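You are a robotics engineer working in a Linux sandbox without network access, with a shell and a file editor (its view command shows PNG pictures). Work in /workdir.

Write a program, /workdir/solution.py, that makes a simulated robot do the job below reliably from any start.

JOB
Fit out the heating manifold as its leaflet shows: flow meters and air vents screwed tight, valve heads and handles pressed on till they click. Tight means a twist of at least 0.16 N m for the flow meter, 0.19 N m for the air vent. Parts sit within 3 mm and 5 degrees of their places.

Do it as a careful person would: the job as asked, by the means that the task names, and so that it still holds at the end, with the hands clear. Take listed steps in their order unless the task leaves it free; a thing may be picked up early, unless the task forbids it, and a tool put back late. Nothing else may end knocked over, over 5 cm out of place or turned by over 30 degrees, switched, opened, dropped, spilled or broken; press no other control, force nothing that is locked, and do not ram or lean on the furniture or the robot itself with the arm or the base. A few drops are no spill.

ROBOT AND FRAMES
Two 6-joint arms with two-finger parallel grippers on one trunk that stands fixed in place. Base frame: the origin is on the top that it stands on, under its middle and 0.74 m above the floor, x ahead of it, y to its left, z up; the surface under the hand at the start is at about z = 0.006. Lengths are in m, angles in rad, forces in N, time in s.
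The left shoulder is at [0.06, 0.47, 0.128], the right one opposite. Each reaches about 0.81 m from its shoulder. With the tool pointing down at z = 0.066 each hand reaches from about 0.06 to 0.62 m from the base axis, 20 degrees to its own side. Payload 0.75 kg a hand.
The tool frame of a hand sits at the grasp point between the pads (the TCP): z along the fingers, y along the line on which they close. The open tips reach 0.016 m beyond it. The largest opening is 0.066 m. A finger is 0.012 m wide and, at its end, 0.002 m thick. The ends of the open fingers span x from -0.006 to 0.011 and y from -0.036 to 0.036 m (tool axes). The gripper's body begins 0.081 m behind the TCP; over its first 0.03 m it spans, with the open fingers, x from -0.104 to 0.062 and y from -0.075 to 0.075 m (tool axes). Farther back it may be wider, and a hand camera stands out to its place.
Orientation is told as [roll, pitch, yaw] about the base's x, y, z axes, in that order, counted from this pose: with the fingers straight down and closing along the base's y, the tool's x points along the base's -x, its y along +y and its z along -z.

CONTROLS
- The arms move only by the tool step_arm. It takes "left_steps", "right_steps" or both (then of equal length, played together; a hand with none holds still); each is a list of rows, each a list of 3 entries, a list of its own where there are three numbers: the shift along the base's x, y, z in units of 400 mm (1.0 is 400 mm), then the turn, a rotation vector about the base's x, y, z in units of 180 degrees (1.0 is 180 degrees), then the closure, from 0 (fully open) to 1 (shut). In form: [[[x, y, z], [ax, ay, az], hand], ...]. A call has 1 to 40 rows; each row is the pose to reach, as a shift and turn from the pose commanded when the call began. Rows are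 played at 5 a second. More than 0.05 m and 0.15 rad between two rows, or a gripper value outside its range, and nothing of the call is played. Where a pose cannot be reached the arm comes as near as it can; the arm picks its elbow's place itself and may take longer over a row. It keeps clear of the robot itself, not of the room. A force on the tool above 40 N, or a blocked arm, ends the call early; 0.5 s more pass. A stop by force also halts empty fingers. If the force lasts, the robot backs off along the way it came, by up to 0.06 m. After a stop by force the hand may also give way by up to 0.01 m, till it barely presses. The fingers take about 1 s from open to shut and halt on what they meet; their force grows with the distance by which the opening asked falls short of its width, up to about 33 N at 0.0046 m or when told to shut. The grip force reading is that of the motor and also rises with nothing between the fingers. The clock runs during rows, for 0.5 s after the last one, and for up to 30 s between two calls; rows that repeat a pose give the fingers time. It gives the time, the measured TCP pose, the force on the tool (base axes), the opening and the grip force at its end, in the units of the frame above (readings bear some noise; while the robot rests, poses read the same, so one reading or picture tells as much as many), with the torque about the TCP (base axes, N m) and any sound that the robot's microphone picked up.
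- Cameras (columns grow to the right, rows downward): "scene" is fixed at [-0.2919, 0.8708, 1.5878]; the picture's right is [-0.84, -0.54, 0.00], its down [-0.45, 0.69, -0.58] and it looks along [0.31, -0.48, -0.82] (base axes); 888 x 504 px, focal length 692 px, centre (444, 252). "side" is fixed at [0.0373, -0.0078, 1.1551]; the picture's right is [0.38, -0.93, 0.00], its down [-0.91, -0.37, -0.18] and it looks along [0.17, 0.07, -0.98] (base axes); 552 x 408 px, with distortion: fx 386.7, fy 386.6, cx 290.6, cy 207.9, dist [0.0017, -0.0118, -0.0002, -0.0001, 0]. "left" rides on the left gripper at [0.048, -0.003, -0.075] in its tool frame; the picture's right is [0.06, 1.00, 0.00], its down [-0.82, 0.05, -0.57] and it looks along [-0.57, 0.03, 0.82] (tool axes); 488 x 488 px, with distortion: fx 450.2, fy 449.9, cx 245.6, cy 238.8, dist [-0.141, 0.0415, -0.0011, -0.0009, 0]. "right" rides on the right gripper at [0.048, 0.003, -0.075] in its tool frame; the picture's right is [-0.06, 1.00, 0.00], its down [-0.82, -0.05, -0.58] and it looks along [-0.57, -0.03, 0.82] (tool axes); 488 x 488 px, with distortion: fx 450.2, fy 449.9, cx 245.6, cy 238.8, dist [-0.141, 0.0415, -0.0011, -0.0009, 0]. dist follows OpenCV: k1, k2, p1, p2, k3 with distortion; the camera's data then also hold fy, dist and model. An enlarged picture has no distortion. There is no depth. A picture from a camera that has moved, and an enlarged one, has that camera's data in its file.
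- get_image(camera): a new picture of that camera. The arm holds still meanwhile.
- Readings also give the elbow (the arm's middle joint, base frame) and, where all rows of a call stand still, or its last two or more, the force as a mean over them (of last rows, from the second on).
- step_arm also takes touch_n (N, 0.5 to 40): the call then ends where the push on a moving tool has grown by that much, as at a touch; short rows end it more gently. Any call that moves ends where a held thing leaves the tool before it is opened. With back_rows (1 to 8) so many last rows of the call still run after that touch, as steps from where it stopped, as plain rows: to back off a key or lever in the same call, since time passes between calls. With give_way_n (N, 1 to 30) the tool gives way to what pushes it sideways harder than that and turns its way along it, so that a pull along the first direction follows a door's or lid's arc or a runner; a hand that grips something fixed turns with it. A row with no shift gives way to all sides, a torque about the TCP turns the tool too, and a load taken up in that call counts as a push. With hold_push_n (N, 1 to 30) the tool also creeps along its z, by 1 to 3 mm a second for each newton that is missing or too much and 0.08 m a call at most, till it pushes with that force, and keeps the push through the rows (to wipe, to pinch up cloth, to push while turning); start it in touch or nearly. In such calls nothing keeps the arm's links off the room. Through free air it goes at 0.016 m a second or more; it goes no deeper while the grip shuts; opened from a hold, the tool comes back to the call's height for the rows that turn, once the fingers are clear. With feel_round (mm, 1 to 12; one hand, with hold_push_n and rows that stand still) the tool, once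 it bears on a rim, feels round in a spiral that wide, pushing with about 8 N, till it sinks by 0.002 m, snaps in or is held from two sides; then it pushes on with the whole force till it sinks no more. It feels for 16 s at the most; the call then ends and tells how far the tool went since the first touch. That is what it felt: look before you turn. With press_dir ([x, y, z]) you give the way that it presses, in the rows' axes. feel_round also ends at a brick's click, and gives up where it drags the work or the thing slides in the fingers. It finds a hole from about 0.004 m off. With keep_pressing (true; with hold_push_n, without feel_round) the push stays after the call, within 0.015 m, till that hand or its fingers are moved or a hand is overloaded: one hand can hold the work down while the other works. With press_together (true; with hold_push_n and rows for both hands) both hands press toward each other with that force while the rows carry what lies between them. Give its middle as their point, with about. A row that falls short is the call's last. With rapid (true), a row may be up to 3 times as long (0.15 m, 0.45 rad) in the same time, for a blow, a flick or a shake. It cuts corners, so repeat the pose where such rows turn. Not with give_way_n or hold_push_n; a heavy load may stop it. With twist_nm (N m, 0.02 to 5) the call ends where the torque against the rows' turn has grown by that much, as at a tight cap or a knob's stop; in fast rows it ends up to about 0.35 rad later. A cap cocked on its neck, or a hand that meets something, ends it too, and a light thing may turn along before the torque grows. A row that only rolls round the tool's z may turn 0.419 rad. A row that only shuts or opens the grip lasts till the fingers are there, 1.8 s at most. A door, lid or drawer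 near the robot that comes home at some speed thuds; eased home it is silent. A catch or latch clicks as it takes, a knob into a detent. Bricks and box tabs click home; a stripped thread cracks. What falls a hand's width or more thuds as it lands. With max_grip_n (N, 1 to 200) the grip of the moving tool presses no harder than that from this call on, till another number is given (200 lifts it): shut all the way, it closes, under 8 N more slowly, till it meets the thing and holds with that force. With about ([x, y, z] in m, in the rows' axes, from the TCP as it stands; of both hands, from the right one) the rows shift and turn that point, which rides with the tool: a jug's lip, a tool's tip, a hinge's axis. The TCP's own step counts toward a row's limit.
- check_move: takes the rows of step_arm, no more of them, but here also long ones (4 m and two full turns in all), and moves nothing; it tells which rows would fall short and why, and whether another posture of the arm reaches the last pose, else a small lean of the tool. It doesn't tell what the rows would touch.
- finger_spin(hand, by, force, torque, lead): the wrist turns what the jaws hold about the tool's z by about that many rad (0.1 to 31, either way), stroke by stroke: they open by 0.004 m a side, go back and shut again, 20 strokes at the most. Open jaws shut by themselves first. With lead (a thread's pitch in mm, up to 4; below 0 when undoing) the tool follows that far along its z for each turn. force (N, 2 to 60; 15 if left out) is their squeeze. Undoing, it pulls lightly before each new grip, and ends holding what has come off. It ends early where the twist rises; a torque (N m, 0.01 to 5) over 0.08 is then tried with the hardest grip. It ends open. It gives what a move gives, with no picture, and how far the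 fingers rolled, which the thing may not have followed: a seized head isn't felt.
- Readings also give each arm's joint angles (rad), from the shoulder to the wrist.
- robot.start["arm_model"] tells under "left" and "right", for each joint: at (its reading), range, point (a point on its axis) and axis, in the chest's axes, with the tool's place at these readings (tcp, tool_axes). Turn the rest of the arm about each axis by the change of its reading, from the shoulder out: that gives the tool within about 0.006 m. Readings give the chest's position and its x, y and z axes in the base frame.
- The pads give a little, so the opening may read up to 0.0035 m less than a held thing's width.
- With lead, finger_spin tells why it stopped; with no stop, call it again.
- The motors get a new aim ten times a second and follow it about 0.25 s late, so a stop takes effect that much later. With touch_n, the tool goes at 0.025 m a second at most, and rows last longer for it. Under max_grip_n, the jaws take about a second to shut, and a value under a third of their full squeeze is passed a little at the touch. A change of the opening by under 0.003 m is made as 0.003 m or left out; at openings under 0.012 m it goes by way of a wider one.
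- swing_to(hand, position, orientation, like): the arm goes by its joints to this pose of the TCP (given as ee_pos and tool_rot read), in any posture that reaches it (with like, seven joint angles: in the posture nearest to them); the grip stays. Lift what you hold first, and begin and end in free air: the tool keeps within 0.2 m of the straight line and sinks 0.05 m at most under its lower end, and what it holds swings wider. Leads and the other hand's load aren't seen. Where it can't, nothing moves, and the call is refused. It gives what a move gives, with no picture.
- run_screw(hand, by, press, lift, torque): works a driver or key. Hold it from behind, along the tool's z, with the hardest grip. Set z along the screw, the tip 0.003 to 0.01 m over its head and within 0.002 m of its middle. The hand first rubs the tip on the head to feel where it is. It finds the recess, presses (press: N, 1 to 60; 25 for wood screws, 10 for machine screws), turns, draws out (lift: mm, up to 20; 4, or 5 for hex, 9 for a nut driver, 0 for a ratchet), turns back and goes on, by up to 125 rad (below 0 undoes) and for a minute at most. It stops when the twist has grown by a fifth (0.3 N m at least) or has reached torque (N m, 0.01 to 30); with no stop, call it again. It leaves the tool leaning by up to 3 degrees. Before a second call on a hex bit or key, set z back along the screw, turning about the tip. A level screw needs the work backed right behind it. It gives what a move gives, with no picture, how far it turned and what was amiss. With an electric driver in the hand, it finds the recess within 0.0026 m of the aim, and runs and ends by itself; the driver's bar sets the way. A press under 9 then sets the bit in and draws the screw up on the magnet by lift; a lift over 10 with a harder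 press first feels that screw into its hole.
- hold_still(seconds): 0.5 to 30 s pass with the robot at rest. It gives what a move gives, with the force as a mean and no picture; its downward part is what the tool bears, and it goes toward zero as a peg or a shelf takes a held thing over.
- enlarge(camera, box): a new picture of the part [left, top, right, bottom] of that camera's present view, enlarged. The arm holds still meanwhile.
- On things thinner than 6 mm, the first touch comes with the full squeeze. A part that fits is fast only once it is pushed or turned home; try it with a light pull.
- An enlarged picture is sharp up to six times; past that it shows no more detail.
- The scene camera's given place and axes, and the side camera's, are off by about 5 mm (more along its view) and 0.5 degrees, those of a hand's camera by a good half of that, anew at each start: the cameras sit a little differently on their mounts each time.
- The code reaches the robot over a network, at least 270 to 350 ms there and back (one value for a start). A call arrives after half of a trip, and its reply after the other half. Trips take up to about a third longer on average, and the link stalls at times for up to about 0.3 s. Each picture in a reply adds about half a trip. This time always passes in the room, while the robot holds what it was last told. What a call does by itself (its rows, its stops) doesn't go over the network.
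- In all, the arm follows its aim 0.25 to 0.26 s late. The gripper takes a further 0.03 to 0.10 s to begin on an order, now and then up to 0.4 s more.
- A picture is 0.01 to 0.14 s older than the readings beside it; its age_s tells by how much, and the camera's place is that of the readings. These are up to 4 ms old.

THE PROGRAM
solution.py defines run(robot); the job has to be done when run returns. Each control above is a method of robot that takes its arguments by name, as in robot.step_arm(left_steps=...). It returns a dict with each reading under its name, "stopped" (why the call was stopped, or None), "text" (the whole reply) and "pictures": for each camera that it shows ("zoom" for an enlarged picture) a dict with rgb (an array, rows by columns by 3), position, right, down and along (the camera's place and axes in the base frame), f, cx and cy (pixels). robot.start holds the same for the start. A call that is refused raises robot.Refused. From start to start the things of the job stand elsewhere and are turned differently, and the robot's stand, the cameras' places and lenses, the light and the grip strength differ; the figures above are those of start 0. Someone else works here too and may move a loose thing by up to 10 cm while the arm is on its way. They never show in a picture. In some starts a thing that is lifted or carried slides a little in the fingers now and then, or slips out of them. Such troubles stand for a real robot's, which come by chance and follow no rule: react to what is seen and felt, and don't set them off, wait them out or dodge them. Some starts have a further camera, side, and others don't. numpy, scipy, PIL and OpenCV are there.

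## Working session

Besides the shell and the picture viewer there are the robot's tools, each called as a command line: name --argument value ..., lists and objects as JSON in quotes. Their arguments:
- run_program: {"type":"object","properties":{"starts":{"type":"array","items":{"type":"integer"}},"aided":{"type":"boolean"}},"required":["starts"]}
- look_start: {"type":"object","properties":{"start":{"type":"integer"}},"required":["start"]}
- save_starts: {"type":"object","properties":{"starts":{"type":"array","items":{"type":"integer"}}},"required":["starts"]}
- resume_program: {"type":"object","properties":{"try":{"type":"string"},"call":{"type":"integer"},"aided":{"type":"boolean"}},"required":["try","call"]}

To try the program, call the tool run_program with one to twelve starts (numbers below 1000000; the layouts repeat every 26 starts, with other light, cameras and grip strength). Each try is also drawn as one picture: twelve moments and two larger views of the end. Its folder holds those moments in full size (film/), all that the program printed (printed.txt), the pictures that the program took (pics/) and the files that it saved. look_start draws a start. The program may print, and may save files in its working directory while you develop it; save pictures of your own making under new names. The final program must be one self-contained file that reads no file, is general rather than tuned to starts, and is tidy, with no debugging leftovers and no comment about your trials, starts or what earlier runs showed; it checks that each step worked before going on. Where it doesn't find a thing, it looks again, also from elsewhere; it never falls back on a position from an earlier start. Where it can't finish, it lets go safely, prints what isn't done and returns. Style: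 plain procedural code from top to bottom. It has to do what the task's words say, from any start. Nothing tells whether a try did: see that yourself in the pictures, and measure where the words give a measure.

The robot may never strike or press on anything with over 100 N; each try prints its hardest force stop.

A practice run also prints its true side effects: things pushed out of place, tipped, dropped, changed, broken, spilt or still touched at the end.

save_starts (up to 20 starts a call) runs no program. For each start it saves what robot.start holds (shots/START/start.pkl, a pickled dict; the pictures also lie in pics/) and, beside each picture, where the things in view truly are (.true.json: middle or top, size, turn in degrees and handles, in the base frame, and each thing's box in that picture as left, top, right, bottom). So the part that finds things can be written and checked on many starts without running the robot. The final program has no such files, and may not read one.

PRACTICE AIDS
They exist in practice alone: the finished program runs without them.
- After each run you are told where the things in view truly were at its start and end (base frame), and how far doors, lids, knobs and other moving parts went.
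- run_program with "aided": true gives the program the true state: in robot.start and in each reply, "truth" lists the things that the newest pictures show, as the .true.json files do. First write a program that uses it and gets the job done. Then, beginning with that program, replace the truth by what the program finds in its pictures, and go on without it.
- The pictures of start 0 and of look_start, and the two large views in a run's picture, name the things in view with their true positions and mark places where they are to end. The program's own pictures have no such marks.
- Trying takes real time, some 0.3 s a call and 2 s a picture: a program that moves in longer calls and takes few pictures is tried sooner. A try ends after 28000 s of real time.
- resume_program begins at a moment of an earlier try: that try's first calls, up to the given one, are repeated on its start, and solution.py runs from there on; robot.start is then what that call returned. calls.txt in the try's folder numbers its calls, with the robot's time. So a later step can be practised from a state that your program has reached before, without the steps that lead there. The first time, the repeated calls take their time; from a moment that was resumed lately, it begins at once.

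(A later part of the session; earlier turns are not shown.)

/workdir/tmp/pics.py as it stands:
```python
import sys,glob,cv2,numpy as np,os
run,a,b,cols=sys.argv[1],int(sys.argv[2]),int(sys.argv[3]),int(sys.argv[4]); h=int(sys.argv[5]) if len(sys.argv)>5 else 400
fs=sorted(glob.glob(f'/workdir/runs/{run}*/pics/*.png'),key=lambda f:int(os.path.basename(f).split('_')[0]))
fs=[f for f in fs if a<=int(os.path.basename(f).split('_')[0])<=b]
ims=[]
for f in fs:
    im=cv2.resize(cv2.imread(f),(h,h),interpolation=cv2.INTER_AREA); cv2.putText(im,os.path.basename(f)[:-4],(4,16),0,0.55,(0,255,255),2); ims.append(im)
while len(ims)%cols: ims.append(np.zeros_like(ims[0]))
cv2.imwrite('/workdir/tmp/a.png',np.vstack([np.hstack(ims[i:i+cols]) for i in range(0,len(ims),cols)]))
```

```bash
cd /workdir && grep -n "^def " solution.py | awk -F: '{printf "%s:%s  ", $1, $2} END {print ""}' | sed 's/def //g; s/([^)]*)//g' | fold -w 200; cat src/x_dev.py | head -80
```

```text
24:turn  28:turn_of  32:frame, pos=)  38:shift  42:spin)  47:carry  51:length  55:unit  59:angle_between  63:axis_frame  75:prism  83:box  88:rod  95:lathe  99:placed  103:corners_of  109:surface_of  
122:distance_to  132:ray_entry  149:hidden  163:outline  198:manifold_solids  222:handle_solids  255:is_handle  282:about  291:shoulder  295:linkage  305:solve_linkage  320:tool_at  326:joints_for  33
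1:reachable  336:read_pose  340:bend_now  344:joints_now  348:grip_width  352:tool_now  356:sag  363:finger_points  376:camera_pose  380:project  385:rays_through  389:drop_onto  395:paint  408:make_v
iew  423:hand_view  433:is_free  439:seen_outline  450:sample  454:nearest_edges  468:nudged  472:fit_outline, axes=np.eye)  506:edge_maps  517:direction_bins  521:likely_poses  538:slide_outline, shr
ink=2)  559:call  568:look  574:swing  581:relax  589:play  606:follow  624:straight  631:glide  635:feel_to  650:settle)  664:set_opening  670:pointing  684:leaflet_solids  690:solids_of  694:part_so
lids  698:robot_solids  706:fixtures  711:obstacles  715:arm_balls  726:clearance), table=0.0, far=0.05)  744:part_balls  751:pivoted  756:load_balls  761:between  765:raised  774:route  790:roomiest 
 807:lift_out  827:travel  845:park  849:arrive  869:wake  885:manifold_fits  896:spot_manifold  906:arm_with  913:gauge  930:sight_manifold  950:viewpoint  957:calibrate  999:spot_leaflet  1018:weigh
_tints  1039:drawn  1052:likeness  1059:ground_under  1063:resting_poses  1074:slide_tints  1086:blobs  1098:views_of  1107:fit_part)  1121:refit_part  1131:identify  1147:convincing  1152:strike_off 
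 1156:notice  1175:bench_cells  1182:cells_shown  1193:survey_stations  1206:look_from  1214:empty_seats  1218:all_found  1222:survey  1243:stations_for  1255:stations_round  1268:look_near  1282:find
_parts  1295:get_bearings  1331:opening_for  1335:perch_of  1339:grip_pose  1345:turned_about_axis  1352:rate_paths  1372:pad_point  1380:approaches  1384:ways_to_pick  1405:pinches  1431:way_to_pinch
  1445:rate_puts  1451:next_seats  1458:way_to_seat  1474:seat_merit  1483:onward_merits  1495:free_spots  1507:lay_bys  1523:way_to_lay_by  1536:way_to_set_down  1548:choose_pick  1578:find_in_hand  
1597:still_held  1607:look_in_hand  1621:check_place  1636:pick_up  1665:let_go  1672:set_down  1680:lay_by  1705:rid_hand  1731:mark_fast  1736:mark_empty  1740:upright_tool  1751:rests_on  1757:feel
_in  1762:lower_onto  1779:draw_off  1788:set_on_seat  1812:way_from_above  1825:seen_on_seat  1837:come_from_above  1849:go_back_up  1854:roll  1861:room_to_roll  1865:tips_at  1869:pushing_aims  187
9:rolled_as_now  1883:run_down  1924:screw_tight  1937:bear_down  1956:press_home  1976:move_part  1988:hemmed_in  1999:clear_ahead  2008:next_step  2018:fit_all  2036:look_over_seats  2052:fit_out  2
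067:withdraw  2075:run  
import pickle, os, time
np.set_printoptions(precision=4, suppress=True, linewidth=220)
LOG = open('log.txt', 'a'); NCALL = [0]; NPIC = [0]; ACT = ['left']
def note(*a):
    print(f'[{NCALL[0]}]', *a, file=LOG, flush=True)
def say(*a):
    print(f'[{NCALL[0]}]', *a); note(*a)
_call = call
def call(name, **k):
    os.makedirs('states', exist_ok=True); save_state(f'states/{NCALL[0]:04d}')
    NCALL[0] += 1
    r = _call(name, **k)
    if r.get('pictures'): NPIC[0] += 1
    extra = {a: b for a, b in r.items() if a not in S.robot.start and 'joints allow' not in a and a not in ('truth', 'pictures', 'stops so far') and 'mean force' not in a and 'stopped in' not in a}
    short = {a: (len(b) if 'steps' in a else b) for a, b in k.items() if a not in ('position', 'orientation', 'like')}
    h = ACT[0] = k.get('hand') or ('left' if 'left_steps' in k else 'right' if 'right_steps' in k else ACT[0])
    st = '' if 'left_ee_pos' not in r else f"p={np.round(tool_now(h)[:3,3]*1000,1)} F={r[h+'_wrist_force']} T={r[h+'_ft_torque']} w={r[h+'_grip_width']} ff={r[h+'_finger_force']}"
    note('  >', name, short, st, 'STOPPED ' + str(r['stopped'])[:90] if r.get('stopped') else '', extra or '', f'pic {NPIC[0]}' if r.get('pictures') else '')
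    if r.get('truth') and r.get('pictures'):
        S.truth = r['truth']
        things = S.truth['things'] if isinstance(S.truth, dict) else S.truth
        up = [(t['name'][-4:], t['centre'], t.get('tilt', 0)) for t in things if 'centre' in t and t['name'][:5] in ('flow ', 'air v', 'valve') and t['centre'][2] > 0.08]
        if up: note('truth', *up)
    return r
def save_state(name):
    d = {k: v for k, v in vars(S).items() if k not in ('robot', 'views', 'fixed', 'truth')}
    d['last'] = {k: x for k, x in S.last.items() if k != 'pictures'}
    pickle.dump((d, NCALL[0]), open(name + '.pkl', 'wb'))
def load_state(robot, path):
    d, NCALL[0] = pickle.load(open(path, 'rb')); vars(S).update(d); S.robot = robot; S.views = []
    S.known_merits = {}
    S.blocked = getattr(S, "blocked", [])
    for p in S.parts: p.sure = getattr(p, "sure", True)
    if not hasattr(S, 'seats'): S.heard = []; S.seats = [Record(kind=kind, pose=pose, state="empty") for kind in HOMES for pose in HOMES[kind]]
_hand_view = hand_view
def hand_view(hand, picture, opening):
    v = _hand_view(hand, picture, opening)
    os.makedirs('views', exist_ok=True)
    d = {k: x for k, x in vars(S).items() if k not in ('robot', 'last', 'arms', 'views', 'fixed', 'truth')}
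    d['arms'] = {h: Record(**{k: x for k, x in vars(a).items() if k != 'sightings'}) for h, a in S.arms.items()}
    d['last'] = {k: x for k, x in S.last.items() if k != 'pictures'}
    pickle.dump((hand, {k: (cv2.imencode('.png', x)[1] if k == 'rgb' else x) for k, x in picture.items()}, opening, d), open(f'views/{NCALL[0]:04d}.pkl', 'wb'))
    return v
def checkpoint(name=''):
    os.makedirs('states', exist_ok=True); save_state(f'states/{NCALL[0]:04d}'); note('checkpoint', name)
def keep(view, solids, tag=''):
    im = view.rgb[..., ::-1].copy()
    for u in seen_outline(view, solids, [], 0.0012)[1]: im[int(u[1] + .5), int(u[0] + .5)] = (0, 255, 0)
    e = view.free & ~(cv2.erode(view.free.astype('u1'), np.ones((3, 3))) > 0); im[e] = (255, 0, 255)
    cv2.putText(im, f'{NCALL[0]} {tag}', (4, 22), 0, 0.8, (0, 255, 255), 2); os.makedirs('spy', exist_ok=True); cv2.imwrite(f'spy/{NCALL[0]:04d}_h.jpg', im)
    return ()
_note = note
def note(*a):
    if a: _note(*a)


def off_perch(hand, seat):
    return (tool_now(hand) @ S.arms[hand].held.grip - perch_of(seat))[:3, 3]
```

```bash
cd /workdir && sed -n '240,352p' runs/059_start5016/calls.txt | awk '{printf "%s:%s(%s) ", $1, substr($4,1,5), $2} END {print ""}' | fold -w 200; sed -n 555,668p solution.py
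```

```text
240:get_i(500.8) 241:step_(507.9) 242:hold_(509.2) 243:get_i(509.6) 244:step_(511.7) 245:step_(512.7) 246:hold_(514.1) 247:get_i(514.4) 248:step_(516.3) 249:step_(517.6) 250:step_(518.6) 251:step_(519
.6) 252:step_(520.7) 253:step_(521.8) 254:step_(522.9) 255:step_(523.9) 256:step_(525.7) 257:swing(526.8) 258:step_(527.8) 259:step_(530.5) 260:swing(531.6) 261:step_(532.6) 262:step_(534.5) 263:swing
(535.6) 264:step_(536.6) 265:step_(538.4) 266:swing(539.4) 267:step_(540.5) 268:step_(542.8) 269:swing(543.9) 270:step_(545.0) 271:step_(547.1) 272:swing(548.1) 273:step_(549.2) 274:step_(551.2) 275:s
wing(552.3) 276:step_(553.4) 277:step_(555.5) 278:swing(556.6) 279:hold_(557.9) 280:get_i(558.3) 281:step_(577.3) 282:swing(578.4) 283:hold_(579.7) 284:get_i(580.1) 285:step_(582.1) 286:step_(585.1) 2
87:step_(587.4) 288:hold_(588.7) 289:get_i(589.1) 290:step_(590.9) 291:step_(592.6) 292:hold_(593.9) 293:get_i(594.2) 294:step_(596.0) 295:step_(597.3) 296:step_(598.3) 297:step_(599.8) 298:swing(600.
8) 299:step_(601.8) 300:step_(603.5) 301:step_(604.6) 302:step_(606.3) 303:swing(607.3) 304:hold_(608.6) 305:get_i(609.0) 306:step_(628.2) 307:swing(629.3) 308:hold_(630.6) 309:get_i(630.9) 310:step_(
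632.9) 311:step_(635.3) 312:step_(640.9) 313:step_(646.1) 314:step_(647.6) 315:swing(648.7) 316:hold_(650.0) 317:get_i(650.3) 318:step_(652.4) 319:step_(654.2) 320:step_(655.8) 321:step_(658.5) 322:st
ep_(659.7) 323:swing(660.8) 324:step_(663.5) 325:swing(664.5) 326:step_(665.9) 327:swing(667.0) 328:step_(668.2) 329:step_(669.7) 330:swing(670.8) 331:step_(674.9) 332:swing(676.0) 333:step_(677.5) 33
4:swing(678.6) 335:step_(680.0) 336:swing(681.0) 337:step_(682.4) 338:swing(683.5) 339:step_(684.8) 340:swing(685.9) 341:step_(688.5) 342:step_(689.5) 343:hold_(690.8) 344:get_i(691.2) 345:step_(693.0
) 346:step_(694.1) 347:step_(695.8) 348:step_(697.6) 349:step_(698.7) 350:step_(700.9) 351:step_(702.5) 352:step_(703.5) 


# ---------------------------------------------------------------- moving

def call(name, **arguments):
    reply = getattr(S.robot, name)(**arguments)
    if "left_ee_pos" in reply:
        S.last = reply
    if reply.get("heard"):
        S.heard.append(str(reply["heard"]))
    return reply


def look(hand):
    """A view from the hand's camera, taken once the arm has come to rest."""
    call("hold_still", seconds=0.5)
    return hand_view(hand, call("get_image", camera=hand)["pictures"][hand], grip_width(hand))


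def swing(hand, joints):
    arm = S.arms[hand]
    arm.aim = linkage(hand, joints - sag(hand, joints) + arm.trim)[0]
    call("swing_to", hand=hand, position=arm.aim[:3, 3].tolist(), like=np.insert(joints, 2, 0).tolist(),
         orientation=Rotation.from_matrix(arm.aim[:3, :3] @ DOWN).as_euler("xyz").tolist())


def relax(hand):
    """Aim the arm at where it is. After a stop or a push the robot does not tell its aim."""
    try:
        swing(hand, joints_now(hand))
    except S.robot.Refused:
        S.arms[hand].trim = np.zeros(6)


def play(hand, aims, **options):
    """Send poses in the robot's own frame as rows; gives the reply."""
    arm = S.arms[hand]
    for first in range(0, len(aims), 40):
        batch = aims[first:first + 40]
        rows = [[((aim[:3, 3] - arm.aim[:3, 3]) / 0.4).tolist(),
                 (turn_of(aim[:3, :3] @ arm.aim[:3, :3].T) / np.pi).tolist(), arm.closure] for aim in batch]
        reply = call("step_arm", **{hand + "_steps": rows}, **options)
        arm.aim = batch[-1]
        if "out of reach" in reply["text"]:
            arm.barred.append(tool_now(hand))
        if reply["stopped"] or "hold_push_n" in options or "out of reach" in reply["text"]:
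            relax(hand)
            break
    return reply


def follow(hand, path, stride=0.04, **options):
    """Move along a path of joint readings, allowing for sag and friction."""
    arm, path = S.arms[hand], np.array(path)
    last_step = path[-1] - path[-2]
    arm.way = np.where(np.abs(last_step) > 0.002, np.sign(last_step), arm.way)
    aims = np.vstack([solve_linkage(hand, arm.aim, bend_now(hand)),
                      path[1:] - sag(hand, path[1:]) + arm.trim + 0.6 * FRICTION * arm.way])
    fine = linkage(hand, np.vstack([np.linspace(a, b, 2 + int(np.abs(b - a).max() / 0.004))[1:]
                                    for a, b in zip(aims, aims[1:])]))[0]
    fine = np.concatenate([arm.aim[None], fine])
    cost = np.cumsum(np.maximum(length(np.diff(fine[:, :3, 3], axis=0)) / stride,
                                length(turn_of(fine[1:] @ invert(fine[:-1]))) / 0.135))
    count = int(cost[-1] + 1 + min(cost[-1], 3))
    pace = np.minimum(np.arange(count, 0, -1) / 4, 1) ** 1.5
    rows = np.append(np.searchsorted(cost, cost[-1] * np.cumsum(pace)[:-1] / pace.sum()), len(cost) - 1)
    return play(hand, list(fine[1:][rows]), **options)


def straight(start, end, step=0.008):
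    """Poses along a straight line, both ends included."""
    rotation = turn_of(end[:3, :3] @ start[:3, :3].T)
    t = np.linspace(0, 1, 2 + int(max(length(end[:3, 3] - start[:3, 3]), 0.15 * length(rotation)) / step))[:, None]
    return frame(turn(t * rotation) @ start[:3, :3], start[:3, 3] + t * (end[:3, 3] - start[:3, 3]))


def glide(hand, goal, stride=0.02, **options):
    return follow(hand, joints_for(hand, straight(tool_now(hand), goal), bend_now(hand)), stride, **options)


def feel_to(hand, goal, stride, force, slack):
    """Glide toward goal till the tool is within slack of it or barred; gives how far it is short.

    The joints' friction feigns a touch as they set off, so they are set going first, and a stop is tried again.
    """
    for attempt in range(4):
        start = tool_now(hand)
        glide(hand, straight(start, goal, 0.0025)[1])
        stopped = glide(hand, goal, stride, touch_n=force)["stopped"]
        moved, short = (length((tool_now(hand) - pose)[:3, 3]) for pose in (start, goal))
        if not stopped or short < slack or attempt and moved < 0.0015:
            break
    return short


def settle(hand, goal, within, tries, tip=np.zeros(3)):
    """Correct the aim till the tool's point tip is where goal puts it, or till the hand meets something."""
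    arm, wanted = S.arms[hand], joints_for(hand, goal, bend_now(hand))
    for _ in range(tries):
        pose = tool_now(hand)
        miss = length((carry(pose, tip) - carry(goal, tip)) * [1, 1, 0.5])
        if max(miss, 0.06 * length(turn_of(invert(goal) @ pose))) < within:
            return
        error = np.clip(wanted - joints_now(hand), -0.03, 0.03)
        arm.trim = np.clip(arm.trim + 0.8 * error, -0.04, 0.04)
        if follow(hand, [wanted - error, wanted])["stopped"]:
            return


def set_opening(hand, opening, **options):
    arm = S.arms[hand]
    arm.closure = float(np.clip(1 - opening / OPEN, 0, 1))
    play(hand, [arm.aim], **options)
```

```bash
cd /workdir && sed -n 760,883p solution.py; sed -n 1636,1730p solution.py; ls runs/059_start5016/pics | grep png | tr '\n' ' ' | cut -c1-1500
```

```text
def between(a, b, step=0.03):
    return np.linspace(a, b, 2 + int(np.abs(b - a).max() / step))


def raised(hand, joints, height, inward):
    """The same wrist angles, with the wrist higher and nearer to its shoulder."""
    pose = linkage(hand, joints)[0]
    wrist = pose[:3, 3] - HAND * pose[:3, 2] - shoulder(hand)
    reach = min(length(wrist[:2]) - inward, np.sqrt(max(0.585 ** 2 - (wrist[2] + height) ** 2, 0.01)))
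    pose[:3, 3] += height * Z + unit(wrist * [1, 1, 0]) * (max(reach, 0.15) - length(wrist[:2]))
    return np.append(solve_linkage(hand, pose, 1)[:3], joints[3:])


def route(hand, start, goal, margin=0.03):
    """Joint waypoints from start to goal that keep well clear of everything, else the least tight ones, or None."""
    solids, load, opening, tight = obstacles(), load_balls(hand), grip_width(hand), []
    ends = clearance(hand, np.array([start, goal]), opening, solids, load)
    for height, inward in product((0, 0.05, 0.1, 0.16, 0.24), (0, 0.1, 0.2)):
        stops = [start, raised(hand, start, height, inward), raised(hand, goal, height, inward), goal]
        path = np.vstack([between(a, b) for a, b in zip(stops, stops[1:])])
        tips, gaps = linkage(hand, path)[0][:, :3, 3], clearance(hand, path, opening, solids, load)
        spare = gaps - np.minimum(margin, (ends[:, None] - 0.003 + 0.2 * length(tips - tips[[0, -1], None])).min(0))
        if spare.min() > 0:
            return path
        if spare.min() > -0.01 and gaps.min() > min(ends.min() - 0.003, 0.005):
            tight.append((spare.min(), path))
    return max(tight, key=lambda option: option[0])[1] if tight else None


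def roomiest(hand, asides, ways, far, angles):
    """Of the moves by an aside and then far along a way, the one that leaves fingers and load the most room.

    The load may pivot by one of the angles where it has to. Gives the least room, the tool's path and the pivot.
    """
    tool, steps = tool_now(hand), np.linspace(0, far, 1 + round(far / 0.01))[:, None]
    moves = np.array([aside + steps * way for aside, way in product(asides, ways)])
    paths = frame(np.broadcast_to(tool[:3, :3], (*moves.shape, 3)), tool[:3, 3] + moves)
    joints, opening, solids = joints_for(hand, paths, bend_now(hand)), grip_width(hand), obstacles()
    gaps = np.array([clearance(hand, joints.reshape(-1, 6), opening, solids, load_balls(hand, angle), far=0.008)
                     - 0.003 * abs(angle) for angle in angles]).reshape(-1, *moves.shape[:2])
    room = np.where(reachable(joints), gaps.max(0), -0.05)
    best = (room[:, 1:].min(1) + room.mean(1) + 0.03 * moves[:, -1, 2] - 0.02 * length(moves[:, 0])).argmax()
    forced = np.array(angles)[gaps[:, best].argmax(0)][gaps[0, best] < -0.002]
    return room[best, 1:].min(), paths[best], max(forced, key=abs, default=0.0)


def lift_out(hand):
    """Lift the hand and its load out of a tight place; gives whether they came free, else they go back."""
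    tool, part = tool_now(hand), S.arms[hand].held
    ways = [unit(np.array([x, y, 1]) - back * tool[:3, 2])
            for back, x, y in product((0, 0.6, 3), (0, -0.3, 0.3), (0, -0.3, 0.3))]
    room, path, angle = roomiest(hand, [np.zeros(3)], ways, 0.06, [0.0])
    if room < 0 and part:
        asides = np.array(list(product(np.linspace(-0.008, 0.008, 7), np.linspace(-0.024, 0.024, 9), [0.005])))
        room, path, angle = roomiest(hand, asides, ways[::9], 0.09, [0.0, -0.35, 0.35, -0.7, 0.7, -1.05, 1.05])
        feel_to(hand, path[0], 0.005, 12, 0.004)
        settle(hand, path[0], 0.001, 4)
    if feel_to(hand, path[-1], 0.008, 22, 0.012) > 0.025 and grip_width(hand) > 0.004:
        glide(hand, path[0], 0.005)
        glide(hand, tool, 0.005)
        return False
    if part:
        part.grip = pivoted(part.grip, angle)
    return True


def travel(hand, goal):
    """Take the arm through free air to these joint readings, gently if it is loaded; gives whether it got there."""
    for _ in range(2):
        start = joints_now(hand)
        path = route(hand, start, goal)
        if path is None and clearance(hand, start[None], grip_width(hand), obstacles(), load_balls(hand))[0] < 0.03:
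            lift_out(hand)
            path = route(hand, joints_now(hand), goal)
        if path is None:
            return False
        S.arms[hand].trim = np.zeros(6)
        if follow(hand, path, 0.015 if S.arms[hand].held else 0.04)["stopped"]:
            return False
        if np.abs(joints_now(hand) - goal).max() < 0.15:
            return True
    return False


def park(hand):
    return np.abs(joints_now(hand) - PARK).max() < 0.1 or travel(hand, PARK)


def arrive(hand, joints, opening):
    """Park the other arm, go there and have the empty fingers at this opening; gives whether that worked."""
    if S.arms[hand].held:
        return False
    if opening < grip_width(hand) - 0.002:
        if clearance(hand, joints_now(hand)[None], opening, obstacles())[0] < 0.01:
            lift_out(hand)
        set_opening(hand, opening)
    if not (park(HANDS[hand == "left"]) and travel(hand, joints)):
        return False
    if opening > grip_width(hand) + 0.002:
        set_opening(hand, opening)
    return True


# ---------------------------------------------------------------- finding the manifold, gauging the arms

PARK = np.array([-0.3, -0.45, 1.6, 0, 1.7, -0.3])


def wake(robot):
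    """Set out what is known at the start."""
    S.robot, S.last, S.arms, S.views, S.manifold = robot, robot.start, {}, [], None
    S.parts, S.heard, S.known_merits = [], [], {}  # the loose parts; the sounds since a part last went to its seat
    S.last_seen, S.blocked = None, []  # where a missing part was last seen; where something unseen was felt
    S.seats = [Record(kind=kind, pose=pose, state="empty", turned=0.0) for kind in HOMES for pose in HOMES[kind]]
    for hand in HANDS:
        mount = invert(read_pose(hand, robot.start)) @ camera_pose(robot.start["pictures"][hand])
        S.arms[hand] = Record(
            base=np.eye(4), offsets=np.zeros(6), mount=mount, told_mount=mount,  # where the arm and its camera are
            sightings=[], errors=np.zeros(18), doubt=0.005,  # what it has been gauged from, and how well
            way=np.zeros(6), trim=np.zeros(6),  # how each joint last moved; the correction to its aim
            barred=[],  # tool poses beyond which the robot would not go
            closure=0.0, held=None, bench_tints=[])

def pick_up(hand, part, way):
    """Take the part; gives whether it is in the hand."""
    arm, old = S.arms[hand], part.pose
    part.failures += 1
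    if not (arrive(hand, way.joints[0], way.opening) and check_place(look(hand), part)):
        return False
    goal = part.pose @ invert(old) @ way.tool
    near = goal @ shift(-0.012 * Z)
    if feel_to(hand, near, 0.01, 10, 0.004) < 0.008:
        settle(hand, near, 0.0012, 4)
        if 0.002 < feel_to(hand, goal, 0.004, 8, 0.003) < 0.009:
            settle(hand, goal, 0.0012, 2)
    miss = (invert(goal) @ tool_now(hand))[:3, 3]
    if miss[2] > -0.006:
        set_opening(hand, 0, max_grip_n=200)
    if miss[2] > -0.006 and grip_width(hand) > 0.004:
        part.grip, part.width = invert(tool_now(hand)) @ part.pose, way.width
        part.grip[1, 3] = (invert(goal) @ part.pose)[1, 3]
        strike_off(part)
        arm.held, S.views = part, []
        if lift_out(hand):
            return still_held(hand)
        arm.held = None
        S.parts.append(part)
    set_opening(hand, way.opening)
    glide(hand, goal @ shift(-0.055 * Z), 0.01)
    return False


def let_go(hand):
    """Open the fingers and back them away from the part."""
    set_opening(hand, opening_for(grip_width(hand), 0.012))
    S.arms[hand].held = None
    glide(hand, tool_now(hand) @ shift(-0.04 * Z), 0.01)


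def set_down(hand, goal):
    """Lower the held part till it touches the bench, which should be with the tool at goal."""
    if feel_to(hand, shift(0.012 * Z) @ goal, 0.008, 5, 0.006) < 0.006:
        settle(hand, shift(0.008 * Z) @ goal, 0.002, 2)
        feel_to(hand, shift(-0.003 * Z) @ goal, 0.003, 3, 0.006)
    S.last_seen = (tool_now(hand) @ S.arms[hand].held.grip)[:3, 3]


def lay_by(hand):
    """Leave the held part on the free bench so that it can be taken anew."""
    part = S.arms[hand].held
    way = way_to_lay_by(hand, part.kind, part.grip, part.width, lay_bys(part.kind))
    if not (way and travel(hand, way.joints[0])):
        return
    look_in_hand(hand)
    if still_held(hand):
        goal = min(way.pose @ invert(turned_about_axis(part.kind, part.grip)),
                   key=lambda tool: length(turn_of(tool @ invert(way.tool))))
        if length(turn_of(goal @ invert(way.tool))) > 0.25:
            return
        set_down(hand, goal)
        pose = tool_now(hand) @ invert(goal) @ way.pose
        if pose[2, 3] > way.pose[2, 3] + 0.01:
            S.blocked.append(rod(way.pose[:3, 3], pose[:3, 3], 0.05))
            glide(hand, shift(0.05 * Z) @ tool_now(hand), 0.01)
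            return
        yaw = turn_of(pose @ invert(way.pose))[2]
        part.pose = frame(about(2, yaw) @ way.pose[:3, :3], (*pose[:2, 3], way.pose[2, 3]))
        part.failures = 0
        S.parts.append(part)
        let_go(hand)


def rid_hand(hand):
    """Free the hand of its part: lay it by, else set it down any way up, else lower it where it is."""
    arm = S.arms[hand]
    for _ in range(3):
        if arm.held and still_held(hand):
            lay_by(hand)
    if arm.held and still_held(hand):
        way = way_to_set_down(hand)
        if way and travel(hand, way.joints[0]):
            set_down(hand, way.tool)
        else:
            tool = tool_now(hand)
            set_down(hand, shift(-carry(tool, load_balls(hand)[:, :3])[:, 2].min() * Z) @ tool)
        let_go(hand)
# ---------------------------------------------------------------- fitting parts

# How far above its perch a part is clear of its seat, and how far above it when it stands on the seat's rim.
CLEAR = {"flow meter": 0.018, "air vent": 0.003, "valve head": 0.0105, "red handle": 0.009, "blue handle": 0.009}
RIM = {"flow meter": 0.0025, "air vent": 0.003, "valve head": 0.006, "red handle": 0.008, "blue handle": 0.008}
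# For screwed parts: the twist to reach (N m), the height of the fingertips above the part's middle, the width there.
THREADS = {"flow meter": (0.16, -0.003, 0.0266), "air vent": (0.19, 0.008, 0.034)}
THREAD_RUN = 6 * np.pi  # about how far they turn till they are down
# For pressed parts: the height of the top above the part's middle.
TOP = {"valve head": 0.0275, "red handle": 0.005, "blue handle": 0.005}


000_left.png 000_right.png 000_scene.png 000_side.png 003_scene.png 007_left.png 011_left.png 015_left.png 018_left.png 022_left.png 026_left.png 030_left.png 034_left.png 037_left.png 042_left.png 047_right.png 052_right.png 056_right.png 060_right.png 063_right.png 067_right.png 071_right.png 075_right.png 078_right.png 082_right.png 087_left.png 094_right.png 1001_left.png 1009_left.png 1013_left.png 1021_left.png 1046_left.png 1057_left.png 1060_left.png 1072_left.png 1082_left.png 1086_left.png 1090_left.png 1099_left.png 1104_left.png 1111_right.png 1139_left.png 1149_left.png 114_right.png 1152_left.png 1167_right.png 1178_right.png 1182_right.png 1186_right.png 1198_right.png 119_right.png 1202_right.png 1207_right.png 1211_right.png 1220_right.png 1224_right.png 1232_right.png 1251_right.png 1254_right.png 1257_right.png 1262_left.png 1272_left.png 1276_left.png 1288_left.png 1298_left.png 1301_left.png 1305_left.png 1314_left.png 1318_left.png 1324_left.png 132_right.png 1346_right.png 1351_left.png 1354_left.png 1364_left.png 1367_left.png 1379_left.png 1390_left.png 1393_left.png 1397_left.png 1406_left.png 1412_left.png 142_right.png 1430_right.png 1435_left.png 145_right.png 150_right.png 160_right.png 167_right.png 237_left.png 241_left.png 247_right.png 263_left.png 267_left.png 278_left.png 281_left.png 285_left.png 320_left.png 324_left.png 330_left.png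 334_left.png 346_left.png 351_left.png 359_right.png 387_right.png 440_right.png 454_right.png 457_right.p
```

```bash
cd /workdir && cat > tmp/probe.py <<'E'
def run(robot):
    print(robot.start["text"][:1800])
    robot.get_image(camera="scene")
    robot.get_image(camera="left")
    robot.get_image(camera="right")
E
cp tmp/probe.py solution.py; python3 tmp/pics.py 059_start5016 320 460 4 380
```

```text
(no output)
```

resume_program --try "059_start5016" --call 340

```text
start 5016: the program ran to its end; ended at 688 s after 3 calls; force stops 10, the hardest at 59 N; side effects: mf meter1 is still touched; picture: runs/061_start5016/film.png
truly, at the start (base frame, m): flow meter middle [0.469, -0.189, 0.013], turned 173.0 degrees; flow meter middle [0.209, -0.016, 0.013], turned 36.0 degrees; flow meter middle [0.208, -0.297, 0.013], turned -114.0 degrees; flow meter middle [0.351, -0.355, 0.013], turned 153.0 degrees; air vent middle [0.192, -0.216, 0.017], turned -74.0 degrees; air vent middle [0.462, 0.011, 0.016], turned 62.0 degrees; valve head middle [0.084, 0.274, 0.02], turned -115.0 degrees; valve head middle [0.353, 0.239, 0.02], turned 163.0 degrees; valve head middle [0.498, 0.289, 0.02], turned 95.0 degrees; valve head middle [0.254, 0.263, 0.02], turned 157.0 degrees; valve handle middle [0.094, 0.162, 0.008], turned 121.0 degrees; valve handle middle [0.439, 0.366, 0.008], turned -17.0 degrees; manifold leaflet middle [0.62, -0.005, 0.133], turned -91.0 degrees
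truly, at the end (base frame, m): flow meter middle [0.39, -0.08, 0.123], turned 169.0 degrees; flow meter middle [0.39, -0.03, 0.128], turned 168.0 degrees; flow meter middle [0.208, -0.297, 0.013], turned -114.0 degrees; flow meter middle [0.351, -0.355, 0.013], turned 153.0 degrees; air vent middle [0.192, -0.216, 0.017], turned -74.0 degrees; air vent middle [0.467, -0.265, 0.016], turned -123.0 degrees; valve head middle [0.084, 0.274, 0.02], turned -115.0 degrees; valve head middle [0.353, 0.239, 0.02], turned 163.0 degrees; valve head middle [0.498, 0.289, 0.02], turned 95.0 degrees; valve head middle [0.254, 0.263, 0.02], turned 157.0 degrees; valve handle middle [0.094, 0.162, 0.008], turned 121.0 degrees; valve handle middle [0.439, 0.366, 0.008], turned -17.0 degrees; manifold leaflet middle [0.62, -0.005, 0.133], turned -91.0 degrees; corner glue block middle [0.44, 0.885, 0.153], turned -81.0 degrees
t: 685.9
left_ee_pos: [0.3056, 0.5445, 0.3562]
left_tool_rot: [0.085, -0.272, -0.017]
left_wrist_force: [-0.3, -0.1, 0.0]
left_ft_torque: [0.01, -0.02, 0.02]
left_grip_width: 0.0366
left_finger_force: 0.0
left_joint angles: [-0.295, -0.436, 0.0, 1.587, 0.0, 1.709, -0.302]
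left_elbow: [-0.01, 0.449, 0.4251]
right_ee_pos: [0.3579, -0.0372, 0.1833]
right_tool_rot: [-0.099, -0.007, 2.409]
right_wrist_force: [-0.4, -0.4, 4.7]
right_ft_torque: [-0.01, -0.12, -0.04]
right_grip_width: 0.0428
right_finger_force: 0.1
right_joint angles: [0.97, 0.548, 0.0, 0.927, -0.007, 1.567, -1.438]
right_elbow: [0.1768, -0.2989, 0.3529]
chest position: [-0.0, 0.0, 0.1281]
chest axes: [[1.0, 0.0, 0.0001], [0.0, 1.0, 0.0], [-0.0001, 0.0, 1.0]]
stops so far: 10, the hardest at 59 N
```

View /workdir/tmp/a.png

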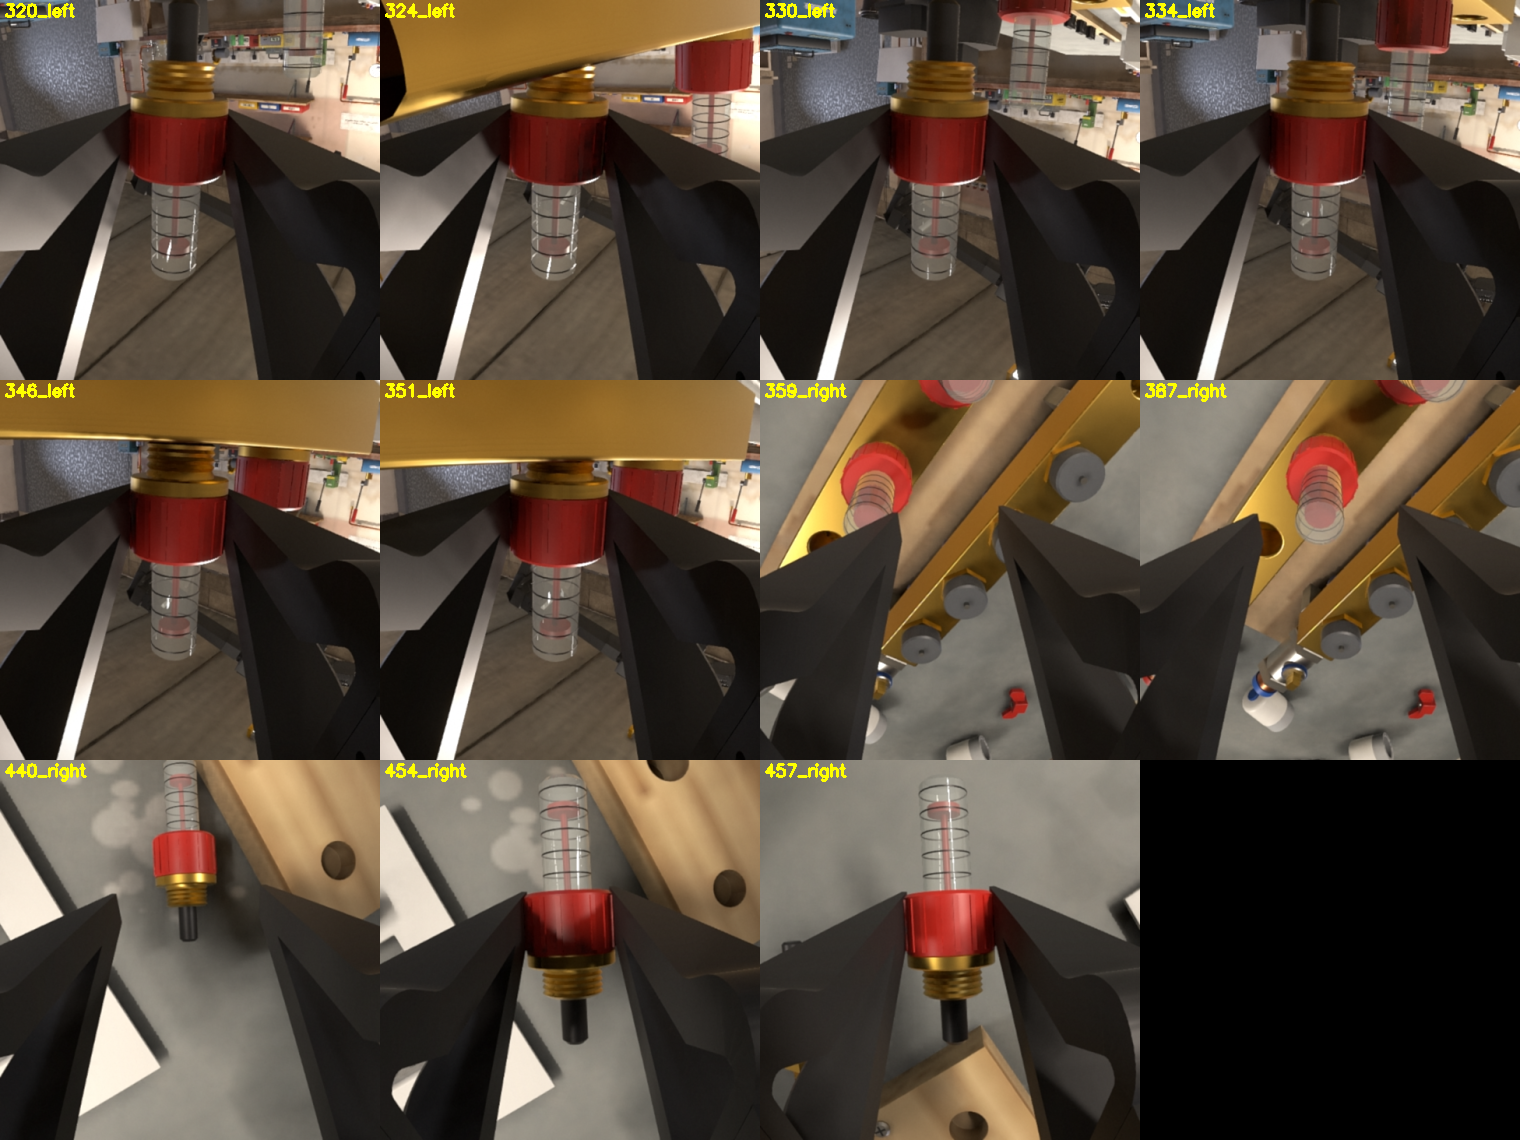

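```bash
cd /workdir && ls runs/061_start5016/pics; sed -n 1736,1935p tmp/final_b.py; python3 - <<'E'
import cv2,glob,numpy as np
fs=sorted(glob.glob('/workdir/runs/061_start5016/pics/*.png'))
print(fs)
sc=cv2.imread([f for f in fs if 'scene' in f][-1]); r=cv2.imread([f for f in fs if 'right' in f][-1])
print(sc.shape)
sc=cv2.resize(sc[100:400,380:720],None,fx=2.4,fy=2.4,interpolation=cv2.INTER_CUBIC)
r=cv2.resize(r,(720,720))
cv2.imwrite('/workdir/tmp/a.png',np.hstack([sc,r]))
E
```

```text
385_scene.json
385_scene.png
386_left.json
386_left.png
387_right.json
387_right.png
def mark_empty(seat):
    seat.state, S.last_seen = "empty", seat.pose[:3, 3]


def upright_tool(hand, seat):
    """The tool pose, turned as little as may be, that puts the held part on the seat's perch."""
    part = S.arms[hand].held
    pose = tool_now(hand) @ part.grip
    if is_handle(part.kind):
        rot = max(turned_about_axis(part.kind, seat.pose)[:, :3, :3], key=lambda rot: rot[:, 0] @ pose[:3, 0])
    else:
        rot = turn(unit(np.cross(pose[:3, 2], Z)) * angle_between(pose[:3, 2], Z)) @ pose[:3, :3]
    return frame(rot, perch_of(seat)[:3, 3]) @ invert(part.grip)


def rests_on(seat, pose, leeway=0.002):
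    """Whether a part in this pose has gone onto or into the seat."""
    off = carry(pose, -0.015 * Z) - carry(perch_of(seat), -0.015 * Z)
    return length(off[:2]) < 0.01 and -0.005 - PERCH[seat.kind] < off[2] < leeway and pose[2, 2] > 0.98


def feel_in(hand):
    """Feel round under a light push till the held part sinks in."""
    play(hand, [S.arms[hand].aim] * 3, hold_push_n=5, feel_round=4, press_dir=(S.manifold[:3, :3] @ -Z).tolist())


def lower_onto(hand, seat):
    """From above the seat, lower the held part till it touches; gives whether the arm can."""
    part, clear, rim = S.arms[hand].held, CLEAR[seat.kind], RIM[seat.kind]
    for height in (clear + 0.012, clear + 0.006):
        goal, foot = upright_tool(hand, seat), carry(part.grip, -0.02 * Z)
        if rate_puts(hand, part.width, goal[None])[0][0] < 0:
            return False
        feel_to(hand, shift(height * Z) @ goal, 0.008, 10, 0.005)
        if height > clear + 0.01 and not look_in_hand(hand):
            return False
    settle(hand, shift(height * Z) @ goal, 0.001, 5, foot)
    if clear > rim + 0.005 and feel_to(hand, shift((rim + 0.005) * Z) @ goal, 0.004, 4, 0.005) < 0.006:
        settle(hand, shift((rim + 0.005) * Z) @ goal, 0.001, 5, foot)
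    feel_to(hand, shift(-0.005 * Z) @ goal, 0.002, 4, rim + 0.009)
    return True


def draw_off(hand, seat):
    """Lift the held part off the seat with a light pull; gives whether it came, else the hand goes back."""
    start = tool_now(hand)
    if feel_to(hand, shift((CLEAR[seat.kind] + 0.02) * Z) @ start, 0.005, 10, 0.008) < CLEAR[seat.kind] + 0.012:
        return True
    glide(hand, start, 0.005)
    return False


def set_on_seat(hand):
    """Set the held part on a seat and let go of it; if that fails, it stays in the hand."""
    part, S.heard = S.arms[hand].held, []
    for _ in range(4):
        way = way_to_seat(hand, part.kind, part.grip)
        if not (way and way.merit > 0.6 and travel(hand, way.joints[0]) and look_in_hand(hand)):
            return
        if lower_onto(hand, way.seat):
            if look_in_hand(hand) and not rests_on(way.seat, tool_now(hand) @ part.grip):
                feel_in(hand)
                look_in_hand(hand)
            pose, clicked = tool_now(hand) @ part.grip, part.kind in TOP and "snap" in S.heard
            if still_held(hand) and (clicked or rests_on(way.seat, pose) or not draw_off(hand, way.seat)):
                if pose[2, 2] < 0.997 and not clicked:
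                    settle(hand, shift(pose[:3, 2] * [-0.025, -0.025, 0]) @ tool_now(hand), 0.001, 3)
                way.seat.state, way.seat.turned = "loose", 0.0
                if clicked:
                    mark_fast(way.seat, "clicked home")
                let_go(hand)
                return
        if not still_held(hand):
            return


def way_from_above(seat, tips, opening, headings):
    """The hand, tool pose and postures for working on a seat from straight above, leaning only for want of reach."""
    ways = []
    for hand, lean in product(HANDS, (0, 0.04, 0.08, 0.13)):
        side = np.cross(Z, unit((carry(S.arms[hand].base, shoulder(hand)) - tips) * [1, 1, 0]))
        tools = np.array([spin(lean * side, tips) @ pointing(tips + FINGER[0, 0] * Z, heading) for heading in headings])
        hovers = shift(0.04 * Z) @ spin(0.15 * (lean > 0) * side, tips) @ tools
        merits, postures = rate_paths(hand, np.stack([hovers, tools], 1), opening, obstacles(seat), 0.0005)
        ways += [Record(merit=merit - 5 * lean, hand=hand, tool=tool, joints=joints)
                 for merit, tool, joints in zip(merits, tools, postures) if merit > 0]
    return ways


def seen_on_seat(view, seat):
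    """The pose in which the view clearly shows the seat's part on or near it, or None."""
    solids, blockers = SHAPES[seat.kind], fixtures(seat)
    shifts = np.array(list(product(STEPS[9:-9], STEPS[9:-9], STEPS[::3] + 0.009)))
    leaning = np.array([perch_of(seat) @ spin(np.array([x, y, 0]), -0.015 * Z)
                        for x, y in product((0, -0.12, 0.12), repeat=2)])
    fits = [fit_outline([view], solids, start, [0.003] * 3 + [0.06] * 3, CLOSE_REACHES, 0.0015, blockers)
            for start in [perch_of(seat), seat.pose] + likely_poses(view, solids, leaning, shifts, blockers, 7)]
    fit = max(fits, key=lambda fit: fit.share * fit.count ** 0.3)
    return fit.pose if fit.share > 0.5 and fit.count > 80 else None


def come_from_above(seat, way, opening):
    """Bring the hand over the seat; gives the part's pose, or None if the hand is not there or the part is amiss."""
    if not arrive(way.hand, way.joints[0], opening):
        return None
    pose = seen_on_seat(look(way.hand), seat)
    if pose is None or rests_on(seat, pose, 0.008):
        return perch_of(seat) if pose is None else pose
    S.parts.append(Record(kind=seat.kind, pose=pose, sure=True, failures=0))
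    seat.state = "empty"
    return None


def go_back_up(way):
    now = joints_now(way.hand)
    follow(way.hand, between(now, np.append(way.joints[0, :5], now[5])), 0.01)


def roll(hand, by):
    """Turn the tool about its own z, clockwise as seen from behind; gives the twist against that."""
    aim, count = S.arms[hand].aim, int(abs(by) / 0.4) + 1
    reply = play(hand, [aim @ spin(angle * Z) for angle in np.linspace(0, by, count + 1)[1:]])
    return -read_pose(hand, reply)[:3, 2] @ reply[hand + "_ft_torque"]


def room_to_roll(hand):
    return 2.6 - SIDE[hand] * joints_now(hand)[5]


def tips_at(hand, joints):
    return (tool_at(hand, joints) @ shift(FINGER[0, 0] * Z))[..., :3, 3]


def pushing_aims(hand, forces):
    """Aims with which the fingertips push down with these forces.

    Each joint is aimed past its place by as much as it will yield, so that the tips do not stray sideways.
    """
    joints, aimed = joints_now(hand), solve_linkage(hand, S.arms[hand].aim, bend_now(hand))
    yielding = (tips_at(hand, joints) - tips_at(hand, joints + 1e-5 * np.eye(6)))[:, 2] / 1e-5 / STIFFNESS
    return list(linkage(hand, aimed + np.outer(forces, yielding))[0])


def rolled_as_now(way):
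    return way.tool @ spin(turn_of(invert(way.tool) @ tool_now(way.hand))[2] * Z)


def run_down(seat, way, opening):
    """Stroke by stroke, run the part down its thread with a light grip, then tighten it with a firm one."""
    hand, (needed, _, width) = way.hand, THREADS[seat.kind]
    twist, friction, firm = 0.0, None, False
    for _ in range(7):
        # The open fingers go back higher up, where they pass over the neighbours.
        set_opening(hand, opening)
        go_back_up(way)
        roll(hand, room_to_roll(hand) - 5.2)
        goal = rolled_as_now(way)
        glide(hand, shift(0.016 * Z) @ goal, 0.008)
        settle(hand, shift(0.016 * Z) @ goal, 0.0015, 3)
        glide(hand, goal, 0.004)
        settle(hand, goal, 0.0012, 4)
        if length((tool_now(hand) - goal)[:3, 3]) > 0.006:
            return
        set_opening(hand, 0, max_grip_n=200 if firm else 14)
        if grip_width(hand) < 0.005:
            mark_empty(seat)
        if abs(grip_width(hand) - width) > 0.006:
            return
        if seat.turned < 0.4 * THREAD_RUN:
            play(hand, pushing_aims(hand, [4]))
        while room_to_roll(hand) > 0.3:
            step = np.clip((1.8 * needed - twist) / 0.7, 0.05, 0.4) if firm else 0.8 if friction is None else 2.6
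            step = min(step, room_to_roll(hand))
            reading = roll(hand, step)
            friction = min(reading, 0.1) if friction is None else friction
            seat.turned, twist = seat.turned + step, reading - friction
            if twist > 1.6 * needed:
                if seat.turned > 0.6 * THREAD_RUN:
                    mark_fast(seat, f"is tight at {twist:.2f} N m")
                else:  # it binds before it is down
                    roll(hand, -0.4)
                    seat.turned -= 0.4
                return
            if not firm and (twist > 0.07 or seat.turned > 0.8 * THREAD_RUN):
                firm = True
                set_opening(hand, 0, max_grip_n=200)


def screw_tight(seat):
    """Take the part that stands on the seat from above and screw it in."""
    _, height, width = THREADS[seat.kind]
    opening, tips = width + 0.007, seat.pose[:3, 3] + (height + 0.001) * Z
    ways = way_from_above(seat, tips, opening, CIRCLE)
    way = max(ways, key=lambda way: way.merit - 0.03 * SIDE[way.hand] * way.joints[1, 5], default=None)
    if not way or come_from_above(seat, way, opening + 0.008) is None:
        return
    run_down(seat, way, opening)
    set_opening(way.hand, opening + 0.004, max_grip_n=200)
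    go_back_up(way)

['/workdir/runs/061_start5016/pics/385_scene.png', '/workdir/runs/061_start5016/pics/386_left.png', '/workdir/runs/061_start5016/pics/387_right.png']
(504, 888, 3)
```

View /workdir/tmp/a.png

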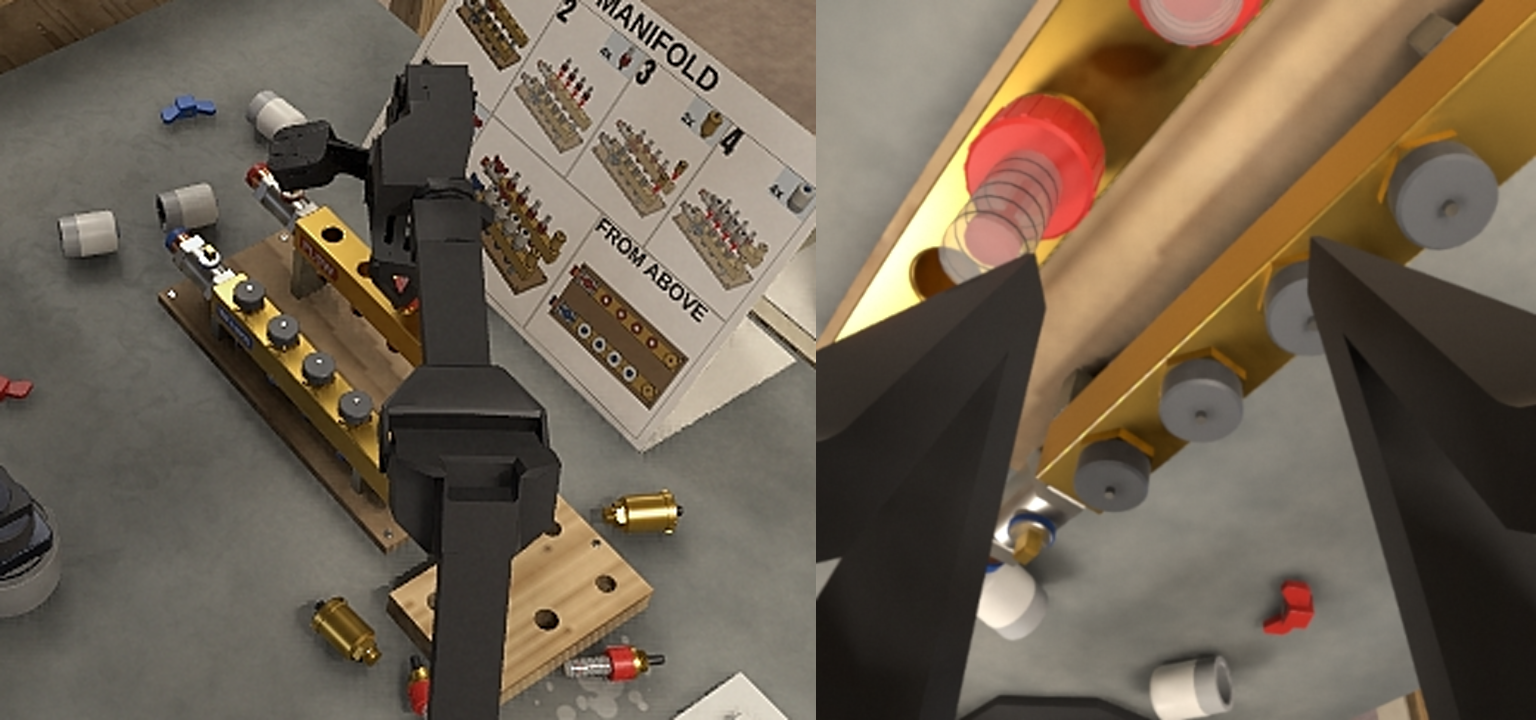

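resume_program --try "059_start5016" --call 322

```text
start 5016: the program ran to its end; ended at 661 s after 3 calls; force stops 2, the hardest at 55 N; side effects: mf meter1 is still touched; picture: runs/062_start5016/film.png
truly, at the start (base frame, m): flow meter middle [0.469, -0.189, 0.013], turned 173.0 degrees; flow meter middle [0.209, -0.016, 0.013], turned 36.0 degrees; flow meter middle [0.208, -0.297, 0.013], turned -114.0 degrees; flow meter middle [0.351, -0.355, 0.013], turned 153.0 degrees; air vent middle [0.192, -0.216, 0.017], turned -74.0 degrees; air vent middle [0.462, 0.011, 0.016], turned 62.0 degrees; valve head middle [0.084, 0.274, 0.02], turned -115.0 degrees; valve head middle [0.353, 0.239, 0.02], turned 163.0 degrees; valve head middle [0.498, 0.289, 0.02], turned 95.0 degrees; valve head middle [0.254, 0.263, 0.02], turned 157.0 degrees; valve handle middle [0.094, 0.162, 0.008], turned 121.0 degrees; valve handle middle [0.439, 0.366, 0.008], turned -17.0 degrees; manifold leaflet middle [0.62, -0.005, 0.133], turned -91.0 degrees
truly, at the end (base frame, m): flow meter middle [0.39, -0.08, 0.123], turned 169.0 degrees; flow meter middle [0.39, -0.03, 0.129], turned -128.0 degrees; flow meter middle [0.208, -0.297, 0.013], turned -114.0 degrees; flow meter middle [0.351, -0.355, 0.013], turned 153.0 degrees; air vent middle [0.192, -0.216, 0.017], turned -74.0 degrees; air vent middle [0.467, -0.265, 0.016], turned -123.0 degrees; valve head middle [0.084, 0.274, 0.02], turned -115.0 degrees; valve head middle [0.353, 0.239, 0.02], turned 163.0 degrees; valve head middle [0.498, 0.289, 0.02], turned 95.0 degrees; valve head middle [0.254, 0.263, 0.02], turned 157.0 degrees; valve handle middle [0.094, 0.162, 0.008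], turned 121.0 degrees; valve handle middle [0.439, 0.366, 0.008], turned -17.0 degrees; manifold leaflet middle [0.62, -0.005, 0.133], turned -91.0 degrees; corner glue block middle [0.44, 0.885, 0.153], turned -81.0 degrees
t: 659.7
left_ee_pos: [0.3055, 0.5446, 0.3563]
left_tool_rot: [0.087, -0.272, -0.017]
left_wrist_force: [-0.5, -0.2, -0.2]
left_ft_torque: [0.02, -0.04, 0.03]
left_grip_width: 0.0366
left_finger_force: 0.0
left_joint angles: [-0.295, -0.438, 0.0, 1.587, 0.0, 1.709, -0.302]
left_elbow: [-0.01, 0.449, 0.4251]
right_ee_pos: [0.3857, -0.0468, 0.183]
right_tool_rot: [0.012, 0.024, -2.777]
right_wrist_force: [-4.4, -7.5, -4.1]
right_ft_torque: [0.0, 0.1, 0.02]
right_grip_width: 0.0336
right_finger_force: 0.1
right_joint angles: [0.923, 0.695, 0.0, 0.668, -0.024, 1.765, -2.588]
right_elbow: [0.2028, -0.2799, 0.3209]
right joints allow a turn about the tool's z of: [5.585, -0.349]
chest position: [-0.0, 0.0001, 0.1281]
chest axes: [[1.0, 0.0001, 0.0], [-0.0001, 1.0, 0.0], [0.0, 0.0, 1.0]]
stops so far: 2, the hardest at 55 N
stopped in row 2 (right hand): the force on the tool passed its limit at 55 N (the readings are from after the stop); the commanded pose is now the measured one
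```

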